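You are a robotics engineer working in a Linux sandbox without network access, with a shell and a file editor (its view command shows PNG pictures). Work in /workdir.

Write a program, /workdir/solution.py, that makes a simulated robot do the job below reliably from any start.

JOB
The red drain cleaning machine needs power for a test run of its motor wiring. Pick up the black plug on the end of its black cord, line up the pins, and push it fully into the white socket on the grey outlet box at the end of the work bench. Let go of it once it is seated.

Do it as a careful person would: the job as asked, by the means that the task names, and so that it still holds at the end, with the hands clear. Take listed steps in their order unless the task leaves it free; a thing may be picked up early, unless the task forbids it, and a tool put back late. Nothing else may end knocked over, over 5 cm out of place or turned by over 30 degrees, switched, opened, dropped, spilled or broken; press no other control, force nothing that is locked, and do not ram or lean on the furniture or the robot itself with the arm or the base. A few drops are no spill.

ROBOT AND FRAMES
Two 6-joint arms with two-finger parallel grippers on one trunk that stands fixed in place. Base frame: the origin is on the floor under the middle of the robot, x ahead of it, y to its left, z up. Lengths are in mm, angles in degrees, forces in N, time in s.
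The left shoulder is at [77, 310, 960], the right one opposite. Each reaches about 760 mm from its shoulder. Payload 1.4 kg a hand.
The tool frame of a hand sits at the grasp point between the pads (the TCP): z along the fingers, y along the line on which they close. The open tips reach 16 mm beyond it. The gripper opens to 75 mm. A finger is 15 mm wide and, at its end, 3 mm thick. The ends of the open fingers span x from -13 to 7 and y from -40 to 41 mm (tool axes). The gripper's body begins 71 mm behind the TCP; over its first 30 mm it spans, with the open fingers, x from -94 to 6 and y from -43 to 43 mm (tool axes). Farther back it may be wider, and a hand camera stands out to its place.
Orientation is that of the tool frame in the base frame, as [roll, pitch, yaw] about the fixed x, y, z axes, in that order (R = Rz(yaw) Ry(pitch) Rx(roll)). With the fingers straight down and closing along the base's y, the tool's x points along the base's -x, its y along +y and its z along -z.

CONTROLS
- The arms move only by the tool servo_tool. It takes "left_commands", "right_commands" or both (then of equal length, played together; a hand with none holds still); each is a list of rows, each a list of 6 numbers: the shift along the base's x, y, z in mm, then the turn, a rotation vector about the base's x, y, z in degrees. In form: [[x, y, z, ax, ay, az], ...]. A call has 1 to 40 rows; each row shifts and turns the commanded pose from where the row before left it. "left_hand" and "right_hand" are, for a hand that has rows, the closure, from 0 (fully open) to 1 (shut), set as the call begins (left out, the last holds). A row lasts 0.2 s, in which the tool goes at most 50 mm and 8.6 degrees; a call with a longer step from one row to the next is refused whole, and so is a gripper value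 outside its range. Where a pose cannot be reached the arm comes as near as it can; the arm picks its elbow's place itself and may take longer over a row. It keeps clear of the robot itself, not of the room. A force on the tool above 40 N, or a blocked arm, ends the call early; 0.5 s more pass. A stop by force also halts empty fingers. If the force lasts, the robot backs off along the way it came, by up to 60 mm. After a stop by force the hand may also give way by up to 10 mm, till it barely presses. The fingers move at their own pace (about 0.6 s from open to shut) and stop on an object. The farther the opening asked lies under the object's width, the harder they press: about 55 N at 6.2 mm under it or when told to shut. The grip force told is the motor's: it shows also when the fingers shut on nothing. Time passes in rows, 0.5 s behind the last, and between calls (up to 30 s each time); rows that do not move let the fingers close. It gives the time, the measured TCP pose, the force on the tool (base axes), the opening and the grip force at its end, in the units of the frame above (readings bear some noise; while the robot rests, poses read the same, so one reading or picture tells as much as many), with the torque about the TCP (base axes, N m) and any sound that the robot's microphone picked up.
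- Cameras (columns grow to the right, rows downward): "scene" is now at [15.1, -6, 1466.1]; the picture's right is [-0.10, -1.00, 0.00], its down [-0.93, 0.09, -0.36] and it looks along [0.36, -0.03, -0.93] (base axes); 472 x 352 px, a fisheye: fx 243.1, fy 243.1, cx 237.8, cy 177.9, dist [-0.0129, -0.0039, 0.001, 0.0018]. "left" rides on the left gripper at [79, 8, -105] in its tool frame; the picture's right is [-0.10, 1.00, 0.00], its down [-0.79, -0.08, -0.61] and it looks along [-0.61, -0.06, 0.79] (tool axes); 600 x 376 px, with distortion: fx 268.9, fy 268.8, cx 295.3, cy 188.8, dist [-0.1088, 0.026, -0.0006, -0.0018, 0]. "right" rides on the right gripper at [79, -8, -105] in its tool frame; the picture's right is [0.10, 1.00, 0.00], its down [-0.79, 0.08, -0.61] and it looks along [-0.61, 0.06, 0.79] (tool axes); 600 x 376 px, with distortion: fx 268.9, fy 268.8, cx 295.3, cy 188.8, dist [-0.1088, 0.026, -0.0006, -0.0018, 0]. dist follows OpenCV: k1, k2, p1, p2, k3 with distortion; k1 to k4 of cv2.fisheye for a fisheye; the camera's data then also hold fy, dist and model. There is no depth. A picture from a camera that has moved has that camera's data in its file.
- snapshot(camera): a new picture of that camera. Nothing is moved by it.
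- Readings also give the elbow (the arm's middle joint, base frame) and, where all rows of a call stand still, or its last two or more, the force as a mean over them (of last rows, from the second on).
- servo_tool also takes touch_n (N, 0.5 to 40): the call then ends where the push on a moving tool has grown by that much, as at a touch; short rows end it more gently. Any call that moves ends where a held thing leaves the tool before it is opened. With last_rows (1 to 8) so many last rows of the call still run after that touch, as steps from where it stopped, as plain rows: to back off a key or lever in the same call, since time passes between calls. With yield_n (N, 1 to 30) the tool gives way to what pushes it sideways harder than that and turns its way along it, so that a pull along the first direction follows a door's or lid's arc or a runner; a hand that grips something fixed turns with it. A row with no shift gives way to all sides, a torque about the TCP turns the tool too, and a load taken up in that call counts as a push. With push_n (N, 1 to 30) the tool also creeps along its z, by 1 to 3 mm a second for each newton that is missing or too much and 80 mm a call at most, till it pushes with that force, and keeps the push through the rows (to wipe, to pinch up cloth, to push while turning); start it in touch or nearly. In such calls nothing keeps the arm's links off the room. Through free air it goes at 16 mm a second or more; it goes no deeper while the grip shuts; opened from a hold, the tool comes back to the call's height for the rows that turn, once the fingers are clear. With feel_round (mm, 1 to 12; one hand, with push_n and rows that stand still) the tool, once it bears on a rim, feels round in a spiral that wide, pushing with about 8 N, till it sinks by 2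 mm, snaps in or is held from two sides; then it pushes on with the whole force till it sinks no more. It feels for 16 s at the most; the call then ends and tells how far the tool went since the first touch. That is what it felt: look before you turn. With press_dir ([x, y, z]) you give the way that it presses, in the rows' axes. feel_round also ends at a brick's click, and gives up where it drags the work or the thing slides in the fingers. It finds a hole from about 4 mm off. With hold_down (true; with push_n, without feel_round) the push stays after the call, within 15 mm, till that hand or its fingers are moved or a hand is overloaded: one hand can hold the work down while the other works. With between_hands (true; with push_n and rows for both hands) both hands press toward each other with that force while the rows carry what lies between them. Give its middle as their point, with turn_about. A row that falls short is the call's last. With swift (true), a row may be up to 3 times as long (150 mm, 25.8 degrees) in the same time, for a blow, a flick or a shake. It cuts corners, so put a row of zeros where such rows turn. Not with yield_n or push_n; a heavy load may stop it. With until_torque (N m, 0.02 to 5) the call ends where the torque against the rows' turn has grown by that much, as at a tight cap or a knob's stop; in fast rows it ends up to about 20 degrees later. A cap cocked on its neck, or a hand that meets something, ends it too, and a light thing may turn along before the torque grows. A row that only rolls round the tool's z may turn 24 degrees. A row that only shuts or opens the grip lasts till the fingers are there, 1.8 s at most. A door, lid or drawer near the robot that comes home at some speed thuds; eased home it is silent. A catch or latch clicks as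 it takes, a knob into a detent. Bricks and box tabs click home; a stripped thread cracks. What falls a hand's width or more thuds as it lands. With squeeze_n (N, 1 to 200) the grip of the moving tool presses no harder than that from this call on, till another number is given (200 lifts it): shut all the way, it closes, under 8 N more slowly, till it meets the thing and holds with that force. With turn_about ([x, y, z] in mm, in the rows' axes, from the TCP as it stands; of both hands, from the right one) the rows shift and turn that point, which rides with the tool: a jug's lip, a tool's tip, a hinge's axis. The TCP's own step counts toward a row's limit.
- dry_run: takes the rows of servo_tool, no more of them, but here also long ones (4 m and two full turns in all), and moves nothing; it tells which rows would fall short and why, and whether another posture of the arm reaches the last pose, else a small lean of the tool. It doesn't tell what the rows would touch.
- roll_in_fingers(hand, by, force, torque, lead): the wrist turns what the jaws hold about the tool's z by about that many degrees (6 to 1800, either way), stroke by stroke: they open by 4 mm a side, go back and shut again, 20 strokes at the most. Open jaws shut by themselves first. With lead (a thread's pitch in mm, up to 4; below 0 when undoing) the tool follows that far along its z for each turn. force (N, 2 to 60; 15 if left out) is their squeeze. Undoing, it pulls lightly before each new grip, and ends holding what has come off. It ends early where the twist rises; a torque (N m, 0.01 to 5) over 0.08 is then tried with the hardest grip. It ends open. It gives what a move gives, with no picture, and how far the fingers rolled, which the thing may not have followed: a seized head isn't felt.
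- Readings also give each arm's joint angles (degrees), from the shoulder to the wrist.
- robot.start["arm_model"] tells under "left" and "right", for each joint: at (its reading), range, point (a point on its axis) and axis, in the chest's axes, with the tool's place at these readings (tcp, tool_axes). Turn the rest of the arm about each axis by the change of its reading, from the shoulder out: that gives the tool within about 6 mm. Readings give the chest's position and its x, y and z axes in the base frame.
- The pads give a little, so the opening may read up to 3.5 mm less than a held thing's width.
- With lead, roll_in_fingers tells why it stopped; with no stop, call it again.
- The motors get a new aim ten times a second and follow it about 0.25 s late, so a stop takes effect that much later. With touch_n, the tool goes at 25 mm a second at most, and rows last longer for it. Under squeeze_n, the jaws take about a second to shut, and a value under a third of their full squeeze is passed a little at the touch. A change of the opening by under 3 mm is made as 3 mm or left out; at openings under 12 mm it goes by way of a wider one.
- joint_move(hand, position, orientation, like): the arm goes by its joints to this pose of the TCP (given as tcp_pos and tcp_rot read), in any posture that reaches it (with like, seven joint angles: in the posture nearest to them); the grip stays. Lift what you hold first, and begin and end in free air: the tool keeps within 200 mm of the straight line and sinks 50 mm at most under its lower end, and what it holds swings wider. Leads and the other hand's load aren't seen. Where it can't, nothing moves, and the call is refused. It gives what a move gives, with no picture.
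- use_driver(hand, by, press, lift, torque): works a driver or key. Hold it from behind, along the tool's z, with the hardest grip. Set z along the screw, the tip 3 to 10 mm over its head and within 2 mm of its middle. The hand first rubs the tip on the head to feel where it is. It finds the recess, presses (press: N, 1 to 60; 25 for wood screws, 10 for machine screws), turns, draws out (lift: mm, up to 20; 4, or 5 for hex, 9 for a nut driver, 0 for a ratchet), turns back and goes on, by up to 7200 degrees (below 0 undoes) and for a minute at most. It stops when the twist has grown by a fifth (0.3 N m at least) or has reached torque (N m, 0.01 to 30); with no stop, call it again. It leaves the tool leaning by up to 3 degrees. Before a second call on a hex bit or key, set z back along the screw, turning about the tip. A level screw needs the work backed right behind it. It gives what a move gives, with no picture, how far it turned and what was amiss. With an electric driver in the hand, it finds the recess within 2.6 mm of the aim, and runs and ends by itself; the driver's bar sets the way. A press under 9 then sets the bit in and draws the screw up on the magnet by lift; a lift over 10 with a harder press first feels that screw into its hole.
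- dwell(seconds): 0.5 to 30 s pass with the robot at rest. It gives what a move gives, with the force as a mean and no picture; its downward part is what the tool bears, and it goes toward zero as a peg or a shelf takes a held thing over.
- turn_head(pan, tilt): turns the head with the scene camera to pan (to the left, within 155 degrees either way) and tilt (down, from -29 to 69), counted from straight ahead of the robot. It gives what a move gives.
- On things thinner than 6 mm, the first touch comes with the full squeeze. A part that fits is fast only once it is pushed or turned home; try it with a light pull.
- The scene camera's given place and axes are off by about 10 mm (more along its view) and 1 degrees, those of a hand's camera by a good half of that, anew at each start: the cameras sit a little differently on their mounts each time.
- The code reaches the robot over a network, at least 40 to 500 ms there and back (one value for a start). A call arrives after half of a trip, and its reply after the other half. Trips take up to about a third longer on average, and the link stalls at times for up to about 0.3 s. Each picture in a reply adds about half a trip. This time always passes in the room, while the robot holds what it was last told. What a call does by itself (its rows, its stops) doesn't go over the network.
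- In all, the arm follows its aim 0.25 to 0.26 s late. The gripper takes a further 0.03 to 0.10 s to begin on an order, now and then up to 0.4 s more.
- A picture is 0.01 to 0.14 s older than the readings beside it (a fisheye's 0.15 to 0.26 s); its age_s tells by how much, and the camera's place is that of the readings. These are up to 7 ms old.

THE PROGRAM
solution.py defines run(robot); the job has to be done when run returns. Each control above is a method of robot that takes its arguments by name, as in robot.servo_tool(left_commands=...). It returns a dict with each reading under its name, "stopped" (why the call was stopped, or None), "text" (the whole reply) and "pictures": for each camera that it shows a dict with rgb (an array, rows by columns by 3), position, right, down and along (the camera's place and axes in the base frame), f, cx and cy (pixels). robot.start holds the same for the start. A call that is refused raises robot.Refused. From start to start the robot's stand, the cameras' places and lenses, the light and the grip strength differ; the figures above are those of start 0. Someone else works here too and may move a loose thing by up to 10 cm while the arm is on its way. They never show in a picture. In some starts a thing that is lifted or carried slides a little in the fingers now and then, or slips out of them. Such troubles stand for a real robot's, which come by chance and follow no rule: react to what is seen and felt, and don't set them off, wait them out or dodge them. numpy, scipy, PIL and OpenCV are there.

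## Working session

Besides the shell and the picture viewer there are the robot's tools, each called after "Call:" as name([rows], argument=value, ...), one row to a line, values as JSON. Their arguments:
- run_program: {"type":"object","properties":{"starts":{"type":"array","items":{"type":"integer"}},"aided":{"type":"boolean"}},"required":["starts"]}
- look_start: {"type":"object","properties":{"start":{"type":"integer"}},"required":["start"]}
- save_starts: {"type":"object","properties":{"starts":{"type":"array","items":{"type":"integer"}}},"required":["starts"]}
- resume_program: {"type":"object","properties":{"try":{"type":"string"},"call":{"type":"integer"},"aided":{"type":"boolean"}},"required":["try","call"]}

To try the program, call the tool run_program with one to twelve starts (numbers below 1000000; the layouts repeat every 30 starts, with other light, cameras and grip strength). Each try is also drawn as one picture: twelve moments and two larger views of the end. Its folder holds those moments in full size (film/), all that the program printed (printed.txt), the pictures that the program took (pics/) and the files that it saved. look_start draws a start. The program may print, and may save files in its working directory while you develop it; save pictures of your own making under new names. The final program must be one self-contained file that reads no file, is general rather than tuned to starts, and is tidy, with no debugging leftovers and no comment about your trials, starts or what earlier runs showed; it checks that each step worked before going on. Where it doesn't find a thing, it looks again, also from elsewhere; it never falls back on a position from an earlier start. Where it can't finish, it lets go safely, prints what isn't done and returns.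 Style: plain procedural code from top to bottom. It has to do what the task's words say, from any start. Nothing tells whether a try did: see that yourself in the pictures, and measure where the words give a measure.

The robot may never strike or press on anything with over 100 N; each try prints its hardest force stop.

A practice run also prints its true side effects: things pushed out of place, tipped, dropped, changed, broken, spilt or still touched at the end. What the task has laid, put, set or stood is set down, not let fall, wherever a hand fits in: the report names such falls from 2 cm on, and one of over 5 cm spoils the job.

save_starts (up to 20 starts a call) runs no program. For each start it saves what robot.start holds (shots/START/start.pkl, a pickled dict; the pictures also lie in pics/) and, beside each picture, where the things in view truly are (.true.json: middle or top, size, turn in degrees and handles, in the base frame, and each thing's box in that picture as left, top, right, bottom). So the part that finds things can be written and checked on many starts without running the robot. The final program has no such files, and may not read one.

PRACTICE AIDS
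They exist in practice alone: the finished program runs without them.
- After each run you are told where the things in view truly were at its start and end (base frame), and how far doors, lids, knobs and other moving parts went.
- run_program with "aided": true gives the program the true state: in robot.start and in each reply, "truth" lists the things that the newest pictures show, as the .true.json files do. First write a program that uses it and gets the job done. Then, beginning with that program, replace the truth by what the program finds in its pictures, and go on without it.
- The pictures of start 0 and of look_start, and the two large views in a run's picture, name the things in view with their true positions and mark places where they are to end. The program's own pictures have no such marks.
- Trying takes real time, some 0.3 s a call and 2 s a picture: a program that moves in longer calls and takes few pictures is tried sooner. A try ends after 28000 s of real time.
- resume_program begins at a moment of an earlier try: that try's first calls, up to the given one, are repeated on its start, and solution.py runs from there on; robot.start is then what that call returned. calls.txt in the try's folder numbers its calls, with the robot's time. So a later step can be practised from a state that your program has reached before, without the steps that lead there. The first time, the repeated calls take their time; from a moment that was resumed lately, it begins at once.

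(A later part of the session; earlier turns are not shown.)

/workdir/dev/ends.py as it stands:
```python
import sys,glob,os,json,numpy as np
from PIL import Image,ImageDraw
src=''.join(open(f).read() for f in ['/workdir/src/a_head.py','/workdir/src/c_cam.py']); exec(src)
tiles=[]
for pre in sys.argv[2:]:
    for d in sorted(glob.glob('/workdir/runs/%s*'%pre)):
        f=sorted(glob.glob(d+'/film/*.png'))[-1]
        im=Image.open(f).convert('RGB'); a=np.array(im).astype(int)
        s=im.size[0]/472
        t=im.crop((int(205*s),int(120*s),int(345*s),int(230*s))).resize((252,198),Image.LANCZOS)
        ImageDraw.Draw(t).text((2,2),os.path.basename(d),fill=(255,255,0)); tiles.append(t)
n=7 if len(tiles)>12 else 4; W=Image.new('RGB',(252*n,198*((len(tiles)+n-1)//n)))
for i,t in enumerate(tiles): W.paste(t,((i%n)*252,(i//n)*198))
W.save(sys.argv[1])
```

Call:
run_program(starts=[20010,31024,42008,53022,64006,75021,86005,97019,108003,119017,130001,141015])

```text
start 20010: the program ran to its end; ended at 124 s after 84 calls; force stops 0; side effects: none; picture: runs/057_start20010/film.png
truly, at the start (base frame, mm): machine plug middle [641.0, 82.0, 772.0], turned 135.0 degrees; bench outlet middle [585.0, -129.0, 806.0], turned -135.0 degrees; outlet test button middle [605.0, -149.0, 808.0], slid to -0.0 (shut 0.0, open 2.0); outlet reset button middle [616.0, -161.0, 808.0], slid to -0.0 (shut 0.0, open 2.0)
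truly, at the end (base frame, mm): machine plug middle [585.0, -129.0, 834.0], turned -136.0 degrees; bench outlet middle [585.0, -129.0, 806.0], turned -135.0 degrees
truly, parts that move: outlet test button slides from 0 (shut) to 2 (open) mm: -0 at the start, -0 to -0 on the way, -0 at the end; outlet reset button slides from 0 (shut) to 2 (open) mm: -0 at the start, -0 to -0 on the way, -0 at the end; new motor pulley turns from 0 (shut) to 360 (open) degrees: 0 at the start, 0 to 0 on the way, 0 at the end; new motor hose barb turns from 0 (shut) to 3 (open) degrees: -0 at the start, -0 to -0 on the way, -0 at the end; new motor reset button slides from 0 (shut) to 3 (open) mm: -0 at the start, -0 to -0 on the way, -0 at the end; new motor direction switch turns from -24 (shut) to 24 (open) degrees: -0 at the start, -0 to -0 on the way, -0 at the end; new motor cord locknut turns from 0 (shut) to 3 (open) degrees: 0 at the start, 0 to 0 on the way, 0 at the end
The plug is seated in the socket.

start 31024: the program ran to its end; ended at 118 s after 84 calls; force stops 0; side effects: none; picture: runs/057_start31024/film.png
truly, at the start (base frame, mm): machine plug middle [641.0, 82.0, 772.0], turned 135.0 degrees; bench outlet middle [585.0, -129.0, 806.0], turned -135.0 degrees; outlet test button middle [605.0, -149.0, 808.0], slid to -0.0 (shut 0.0, open 2.0); outlet reset button middle [616.0, -160.0, 808.0], slid to -0.0 (shut 0.0, open 2.0)
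truly, at the end (base frame, mm): machine plug middle [585.0, -129.0, 834.0], turned -135.0 degrees; bench outlet middle [585.0, -129.0, 806.0], turned -135.0 degrees; outlet test button middle [605.0, -149.0, 808.0], slid to -0.0 (shut 0.0, open 2.0); outlet reset button middle [616.0, -160.0, 808.0], slid to -0.0 (shut 0.0, open 2.0)
truly, parts that move: outlet test button slides from 0 (shut) to 2 (open) mm: -0 at the start, -0 to -0 on the way, -0 at the end; outlet reset button slides from 0 (shut) to 2 (open) mm: -0 at the start, -0 to -0 on the way, -0 at the end; new motor pulley turns from 0 (shut) to 360 (open) degrees: 0 at the start, 0 to 0 on the way, 0 at the end; new motor hose barb turns from 0 (shut) to 3 (open) degrees: -0 at the start, -0 to -0 on the way, -0 at the end; new motor cord locknut turns from 0 (shut) to 3 (open) degrees: 0 at the start, 0 to 0 on the way, 0 at the end; new motor direction switch turns from -24 (shut) to 24 (open) degrees: -0 at the start, -0 to -0 on the way, -0 at the end
The plug is seated in the socket.

start 42008: the program ran to its end; ended at 129 s after 79 calls; force stops 0; side effects: none; picture: runs/057_start42008/film.png
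truly, at the start (base frame, mm): machine plug middle [641.0, 82.0, 772.0], turned 135.0 degrees; bench outlet middle [585.0, -129.0, 806.0], turned -135.0 degrees; outlet test button middle [605.0, -149.0, 808.0], slid to -0.0 (shut 0.0, open 2.0); outlet reset button middle [616.0, -160.0, 808.0], slid to -0.0 (shut 0.0, open 2.0)
truly, at the end (base frame, mm): machine plug middle [585.0, -129.0, 834.0], turned -135.0 degrees; bench outlet middle [585.0, -129.0, 806.0], turned -135.0 degrees
truly, parts that move: outlet test button slides from 0 (shut) to 2 (open) mm: -0 at the start, -0 to -0 on the way, -0 at the end; outlet reset button slides from 0 (shut) to 2 (open) mm: -0 at the start, -0 to -0 on the way, -0 at the end; new motor pulley turns from 0 (shut) to 360 (open) degrees: 0 at the start, 0 to 0 on the way, 0 at the end; new motor hose barb turns from 0 (shut) to 3 (open) degrees: -0 at the start, -0 to -0 on the way, -0 at the end; new motor reset button slides from 0 (shut) to 3 (open) mm: -0 at the start, -0 to -0 on the way, -0 at the end; new motor cord locknut turns from 0 (shut) to 3 (open) degrees: 0 at the start, 0 to 0 on the way, 0 at the end; new motor direction switch turns from -24 (shut) to 24 (open) degrees: -0 at the start, -0 to -0 on the way, -0 at the end
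The plug is seated in the socket.

start 53022: the program ran to its end; ended at 132 s after 86 calls; force stops 0; side effects: none; picture: runs/057_start53022/film.png
truly, at the start (base frame, mm): machine plug middle [641.0, 82.0, 772.0], turned 135.0 degrees; bench outlet middle [585.0, -129.0, 806.0], turned -135.0 degrees; outlet test button middle [605.0, -149.0, 808.0], slid to -0.0 (shut 0.0, open 2.0); outlet reset button middle [616.0, -160.0, 808.0], slid to -0.0 (shut 0.0, open 2.0)
truly, at the end (base frame, mm): machine plug middle [585.0, -129.0, 834.0], turned -134.0 degrees; bench outlet middle [585.0, -129.0, 806.0], turned -135.0 degrees
truly, parts that move: outlet test button slides from 0 (shut) to 2 (open) mm: -0 at the start, -0 to -0 on the way, -0 at the end; outlet reset button slides from 0 (shut) to 2 (open) mm: -0 at the start, -0 to -0 on the way, -0 at the end; new motor pulley turns from 0 (shut) to 360 (open) degrees: 0 at the start, 0 to 0 on the way, 0 at the end; new motor hose barb turns from 0 (shut) to 3 (open) degrees: -0 at the start, -0 to -0 on the way, -0 at the end; new motor reset button slides from 0 (shut) to 3 (open) mm: -0 at the start, -0 to -0 on the way, -0 at the end; new motor cord locknut turns from 0 (shut) to 3 (open) degrees: 0 at the start, 0 to 0 on the way, 0 at the end
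The plug is seated in the socket.

start 64006: the program ran to its end; ended at 138 s after 79 calls; force stops 0; side effects: none; picture: runs/057_start64006/film.png
truly, at the start (base frame, mm): machine plug middle [535.0, 118.0, 772.0], turned 135.0 degrees; bench outlet middle [479.0, -94.0, 806.0], turned -135.0 degrees; outlet test button middle [499.0, -114.0, 808.0], slid to -0.0 (shut 0.0, open 2.0); outlet reset button middle [510.0, -125.0, 808.0], slid to -0.0 (shut 0.0, open 2.0); new motor pulley middle [679.0, -190.0, 835.0], turned to 0.0 degrees (shut 0.0, open 360.0); new motor box cover middle [695.0, -17.0, 862.0], turned -135.0 degrees
truly, at the end (base frame, mm): machine plug middle [479.0, -94.0, 834.0], turned -133.0 degrees; bench outlet middle [479.0, -94.0, 806.0], turned -135.0 degrees; outlet reset button middle [510.0, -125.0, 808.0], slid to -0.0 (shut 0.0, open 2.0); outlet test button middle [499.0, -114.0, 808.0], slid to -0.0 (shut 0.0, open 2.0); steel parts dish middle [686.0, 311.0, 777.0], turned -135.0 degrees
truly, parts that move: outlet test button slides from 0 (shut) to 2 (open) mm: -0 at the start, -0 to -0 on the way, -0 at the end; outlet reset button slides from 0 (shut) to 2 (open) mm: -0 at the start, -0 to -0 on the way, -0 at the end; new motor pulley turns from 0 (shut) to 360 (open) degrees: 0 at the start, 0 to 0 on the way, 0 at the end; new motor hose barb turns from 0 (shut) to 3 (open) degrees: -0 at the start, -0 to -0 on the way, -0 at the end; new motor reset button slides from 0 (shut) to 3 (open) mm: -0 at the start, -0 to -0 on the way, -0 at the end; new motor direction switch turns from -24 (shut) to 24 (open) degrees: -0 at the start, -0 to -0 on the way, -0 at the end; new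 motor cord locknut turns from 0 (shut) to 3 (open) degrees: 0 at the start, 0 to 0 on the way, 0 at the end
The plug is seated in the socket.

start 75021: the program ran to its end; ended at 107 s after 70 calls; force stops 0; side effects: none; picture: runs/057_start75021/film.png
truly, at the start (base frame, mm): machine plug middle [570.0, 82.0, 772.0], turned 135.0 degrees; bench outlet middle [514.0, -129.0, 806.0], turned -135.0 degrees; outlet test button middle [534.0, -149.0, 808.0], slid to -0.0 (shut 0.0, open 2.0); outlet reset button middle [545.0, -160.0, 808.0], slid to -0.0 (shut 0.0, open 2.0)
truly, at the end (base frame, mm): machine plug middle [514.0, -129.0, 834.0], turned -132.0 degrees; bench outlet middle [514.0, -129.0, 806.0], turned -135.0 degrees; outlet reset button middle [545.0, -160.0, 808.0], slid to -0.0 (shut 0.0, open 2.0); outlet test button middle [534.0, -149.0, 808.0], slid to -0.0 (shut 0.0, open 2.0)
truly, parts that move: outlet test button slides from 0 (shut) to 2 (open) mm: -0 at the start, -0 to -0 on the way, -0 at the end; outlet reset button slides from 0 (shut) to 2 (open) mm: -0 at the start, -0 to -0 on the way, -0 at the end; new motor pulley turns from 0 (shut) to 360 (open) degrees: 0 at the start, 0 to 0 on the way, 0 at the end; new motor hose barb turns from 0 (shut) to 3 (open) degrees: -0 at the start, -0 to -0 on the way, -0 at the end; new motor direction switch turns from -24 (shut) to 24 (open) degrees: -0 at the start, -0 to -0 on the way, -0 at the end; new motor cord locknut turns from 0 (shut) to 3 (open) degrees: 0 at the start, 0 to 0 on the way, 0 at the end
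The plug is seated in the socket.

start 86005: the program ran to its end; ended at 134 s after 71 calls; force stops 0; side effects: none; picture: runs/057_start86005/film.png
truly, at the start (base frame, mm): machine plug middle [605.0, 118.0, 772.0], turned 135.0 degrees; bench outlet middle [549.0, -94.0, 806.0], turned -135.0 degrees; outlet test button middle [569.0, -114.0, 808.0], slid to -0.0 (shut 0.0, open 2.0); outlet reset button middle [581.0, -125.0, 808.0], slid to -0.0 (shut 0.0, open 2.0)
truly, at the end (base frame, mm): machine plug middle [549.0, -94.0, 834.0], turned -135.0 degrees; bench outlet middle [549.0, -94.0, 806.0], turned -135.0 degrees; outlet test button middle [569.0, -114.0, 808.0], slid to -0.0 (shut 0.0, open 2.0); outlet reset button middle [581.0, -125.0, 808.0], slid to -0.0 (shut 0.0, open 2.0)
truly, parts that move: outlet test button slides from 0 (shut) to 2 (open) mm: -0 at the start, -0 to -0 on the way, -0 at the end; outlet reset button slides from 0 (shut) to 2 (open) mm: -0 at the start, -0 to -0 on the way, -0 at the end; new motor pulley turns from 0 (shut) to 360 (open) degrees: 0 at the start, 0 to 0 on the way, 0 at the end; new motor hose barb turns from 0 (shut) to 3 (open) degrees: -0 at the start, -0 to -0 on the way, -0 at the end; new motor reset button slides from 0 (shut) to 3 (open) mm: -0 at the start, -0 to -0 on the way, -0 at the end; new motor direction switch turns from -24 (shut) to 24 (open) degrees: -0 at the start, -0 to -0 on the way, -0 at the end; new motor cord locknut turns from 0 (shut) to 3 (open) degrees: 0 at the start, 0 to 0 on the way, 0 at the end
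The plug is seated in the socket.

start 97019: the program ran to its end; ended at 107 s after 75 calls; force stops 0; side effects: none; picture: runs/057_start97019/film.png
truly, at the start (base frame, mm): machine plug middle [605.0, 118.0, 772.0], turned 135.0 degrees; bench outlet middle [549.0, -94.0, 806.0], turned -135.0 degrees; outlet test button middle [569.0, -114.0, 808.0], slid to -0.0 (shut 0.0, open 2.0); outlet reset button middle [581.0, -125.0, 808.0], slid to -0.0 (shut 0.0, open 2.0)
truly, at the end (base frame, mm): machine plug middle [549.0, -94.0, 834.0], turned -136.0 degrees; bench outlet middle [549.0, -94.0, 806.0], turned -135.0 degrees; outlet test button middle [569.0, -114.0, 808.0], slid to -0.0 (shut 0.0, open 2.0); outlet reset button middle [581.0, -125.0, 808.0], slid to -0.0 (shut 0.0, open 2.0)
truly, parts that move: outlet test button slides from 0 (shut) to 2 (open) mm: -0 at the start, -0 to -0 on the way, -0 at the end; outlet reset button slides from 0 (shut) to 2 (open) mm: -0 at the start, -0 to -0 on the way, -0 at the end; new motor pulley turns from 0 (shut) to 360 (open) degrees: 0 at the start, 0 to 0 on the way, 0 at the end; new motor hose barb turns from 0 (shut) to 3 (open) degrees: -0 at the start, -0 to -0 on the way, -0 at the end; new motor reset button slides from 0 (shut) to 3 (open) mm: -0 at the start, -0 to -0 on the way, -0 at the end; new motor direction switch turns from -24 (shut) to 24 (open) degrees: -0 at the start, -0 to -0 on the way, -0 at the end; new motor cord locknut turns from 0 (shut) to 3 (open) degrees: 0 at the start, 0 to 0 on the way, 0 at the end
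The plug is seated in the socket.

start 108003: the program ran to its end; ended at 122 s after 74 calls; force stops 0; side effects: none; picture: runs/057_start108003/film.png
truly, at the start (base frame, mm): machine plug middle [605.0, 118.0, 772.0], turned 135.0 degrees; bench outlet middle [549.0, -94.0, 806.0], turned -135.0 degrees; outlet test button middle [569.0, -114.0, 808.0], slid to -0.0 (shut 0.0, open 2.0); outlet reset button middle [581.0, -125.0, 808.0], slid to -0.0 (shut 0.0, open 2.0)
truly, at the end (base frame, mm): machine plug middle [549.0, -94.0, 834.0], turned -135.0 degrees; bench outlet middle [549.0, -94.0, 806.0], turned -135.0 degrees; outlet reset button middle [581.0, -125.0, 808.0], slid to -0.0 (shut 0.0, open 2.0); outlet test button middle [569.0, -114.0, 808.0], slid to -0.0 (shut 0.0, open 2.0)
truly, parts that move: outlet test button slides from 0 (shut) to 2 (open) mm: -0 at the start, -0 to -0 on the way, -0 at the end; outlet reset button slides from 0 (shut) to 2 (open) mm: -0 at the start, -0 to -0 on the way, -0 at the end; new motor pulley turns from 0 (shut) to 360 (open) degrees: 0 at the start, 0 to 0 on the way, 0 at the end; new motor hose barb turns from 0 (shut) to 3 (open) degrees: -0 at the start, -0 to -0 on the way, -0 at the end; new motor reset button slides from 0 (shut) to 3 (open) mm: -0 at the start, -0 to -0 on the way, -0 at the end; new motor direction switch turns from -24 (shut) to 24 (open) degrees: -0 at the start, -0 to -0 on the way, -0 at the end; new motor cord locknut turns from 0 (shut) to 3 (open) degrees: 0 at the start, 0 to 0 on the way, 0 at the end
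The plug is seated in the socket.

start 119017: the program ran to its end; ended at 118 s after 79 calls; force stops 0; side effects: none; picture: runs/057_start119017/film.png
truly, at the start (base frame, mm): machine plug middle [605.0, 118.0, 772.0], turned 135.0 degrees; bench outlet middle [549.0, -94.0, 806.0], turned -135.0 degrees; outlet test button middle [569.0, -114.0, 808.0], slid to -0.0 (shut 0.0, open 2.0); outlet reset button middle [581.0, -125.0, 808.0], slid to -0.0 (shut 0.0, open 2.0)
truly, at the end (base frame, mm): machine plug middle [549.0, -94.0, 834.0], turned -133.0 degrees; bench outlet middle [549.0, -94.0, 806.0], turned -135.0 degrees; outlet reset button middle [581.0, -125.0, 808.0], slid to -0.0 (shut 0.0, open 2.0); outlet test button middle [569.0, -114.0, 808.0], slid to -0.0 (shut 0.0, open 2.0)
truly, parts that move: outlet test button slides from 0 (shut) to 2 (open) mm: -0 at the start, -0 to -0 on the way, -0 at the end; outlet reset button slides from 0 (shut) to 2 (open) mm: -0 at the start, -0 to -0 on the way, -0 at the end; new motor pulley turns from 0 (shut) to 360 (open) degrees: 0 at the start, 0 to 0 on the way, 0 at the end; new motor direction switch turns from -24 (shut) to 24 (open) degrees: -0 at the start, -0 to -0 on the way, -0 at the end; new motor reset button slides from 0 (shut) to 3 (open) mm: -0 at the start, -0 to -0 on the way, -0 at the end; new motor cord locknut turns from 0 (shut) to 3 (open) degrees: 0 at the start, 0 to 0 on the way, 0 at the end; new motor hose barb turns from 0 (shut) to 3 (open) degrees: -0 at the start, -0 to -0 on the way, -0 at the end
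The plug is seated in the socket.

start 130001: the program ran to its end; ended at 122 s after 87 calls; force stops 0; side effects: none; picture: runs/057_start130001/film.png
truly, at the start (base frame, mm): machine plug middle [605.0, 117.0, 772.0], turned 135.0 degrees; bench outlet middle [549.0, -94.0, 806.0], turned -135.0 degrees; outlet test button middle [569.0, -114.0, 808.0], slid to -0.0 (shut 0.0, open 2.0); outlet reset button middle [581.0, -125.0, 808.0], slid to -0.0 (shut 0.0, open 2.0)
truly, at the end (base frame, mm): machine plug middle [549.0, -94.0, 834.0], turned -135.0 degrees; bench outlet middle [549.0, -94.0, 806.0], turned -135.0 degrees
truly, parts that move: outlet test button slides from 0 (shut) to 2 (open) mm: -0 at the start, -0 to -0 on the way, -0 at the end; outlet reset button slides from 0 (shut) to 2 (open) mm: -0 at the start, -0 to -0 on the way, -0 at the end; new motor pulley turns from 0 (shut) to 360 (open) degrees: 0 at the start, 0 to 0 on the way, 0 at the end; new motor hose barb turns from 0 (shut) to 3 (open) degrees: -0 at the start, -0 to -0 on the way, -0 at the end; new motor direction switch turns from -24 (shut) to 24 (open) degrees: -0 at the start, -0 to -0 on the way, -0 at the end; new motor reset button slides from 0 (shut) to 3 (open) mm: -0 at the start, -0 to -0 on the way, -0 at the end; new motor cord locknut turns from 0 (shut) to 3 (open) degrees: 0 at the start, 0 to 0 on the way, 0 at the end
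The plug is seated in the socket.

start 141015: the program ran to its end; ended at 111 s after 76 calls; force stops 0; side effects: none; picture: runs/057_start141015/film.png
truly, at the start (base frame, mm): machine plug middle [605.0, 118.0, 772.0], turned 135.0 degrees; bench outlet middle [549.0, -94.0, 806.0], turned -135.0 degrees; outlet test button middle [569.0, -114.0, 808.0], slid to -0.0 (shut 0.0, open 2.0); outlet reset button middle [581.0, -125.0, 808.0], slid to -0.0 (shut 0.0, open 2.0)
truly, at the end (base frame, mm): machine plug middle [549.0, -94.0, 834.0], turned -135.0 degrees; bench outlet middle [549.0, -94.0, 806.0], turned -135.0 degrees; outlet reset button middle [581.0, -125.0, 808.0], slid to -0.0 (shut 0.0, open 2.0); outlet test button middle [569.0, -114.0, 808.0], slid to -0.0 (shut 0.0, open 2.0)
truly, parts that move: outlet test button slides from 0 (shut) to 2 (open) mm: -0 at the start, -0 to -0 on the way, -0 at the end; outlet reset button slides from 0 (shut) to 2 (open) mm: -0 at the start, -0 to -0 on the way, -0 at the end; new motor pulley turns from 0 (shut) to 360 (open) degrees: 0 at the start, 0 to 0 on the way, 0 at the end; new motor hose barb turns from 0 (shut) to 3 (open) degrees: -0 at the start, -0 to -0 on the way, -0 at the end; new motor reset button slides from 0 (shut) to 3 (open) mm: -0 at the start, -0 to -0 on the way, -0 at the end; new motor direction switch turns from -24 (shut) to 24 (open) degrees: -0 at the start, -0 to -0 on the way, -0 at the end; new motor cord locknut turns from 0 (shut) to 3 (open) degrees: 0 at the start, 0 to 0 on the way, 0 at the end
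The plug is seated in the socket.
```

```bash
cd /workdir; python3 dev/ends.py pics/ends57.png 057; python3 - <<'E'
import cv2,numpy as np
a=cv2.imread('/workdir/pics/ends.png'); b=cv2.imread('/workdir/pics/ends57.png'); cv2.imwrite('/workdir/pics/ends_both.png',np.vstack([a,b]))
E
cmp solution.py dev/old/final_054.py && echo identical
```

```text
identical
```

View /workdir/pics/ends_both.png

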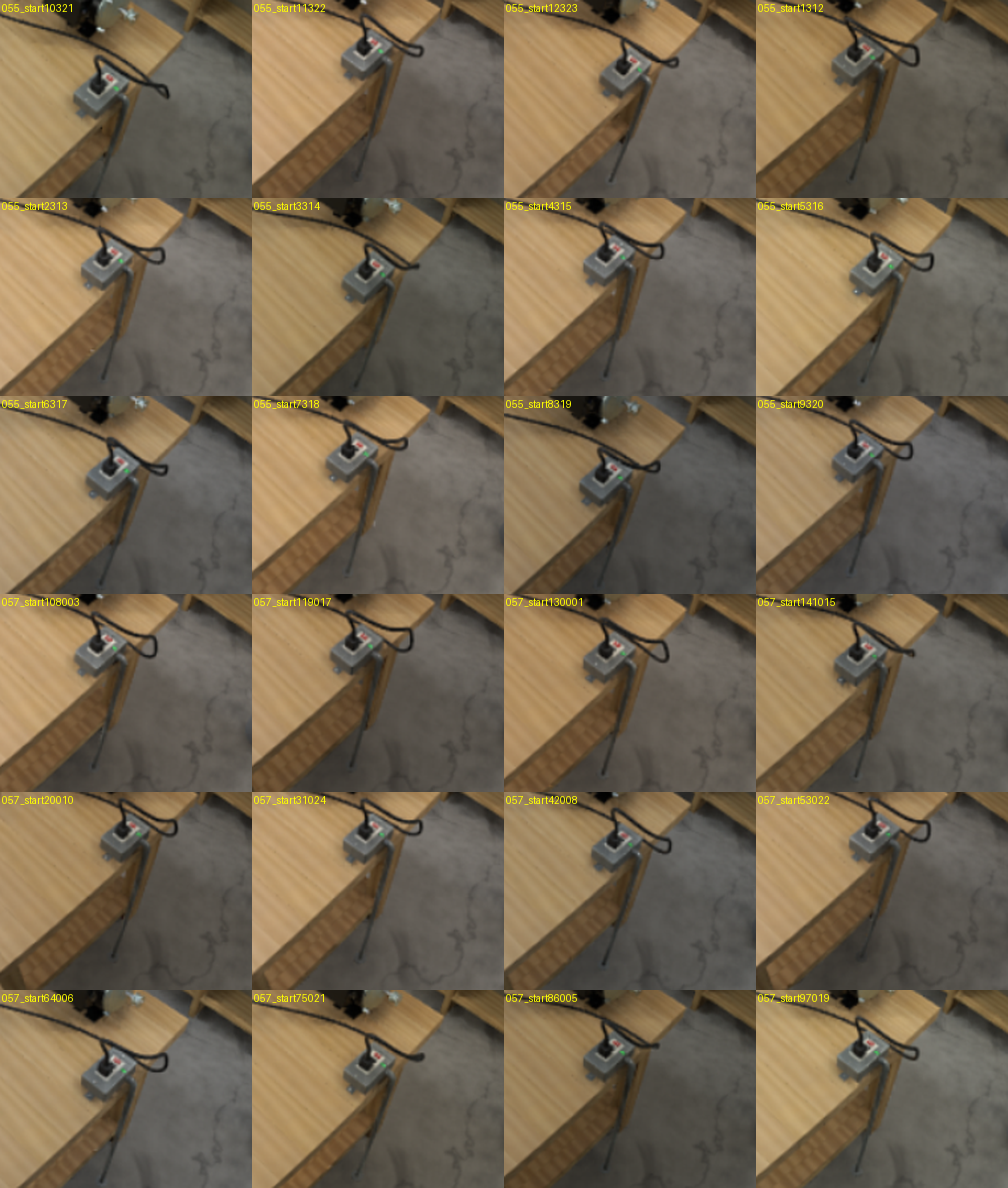

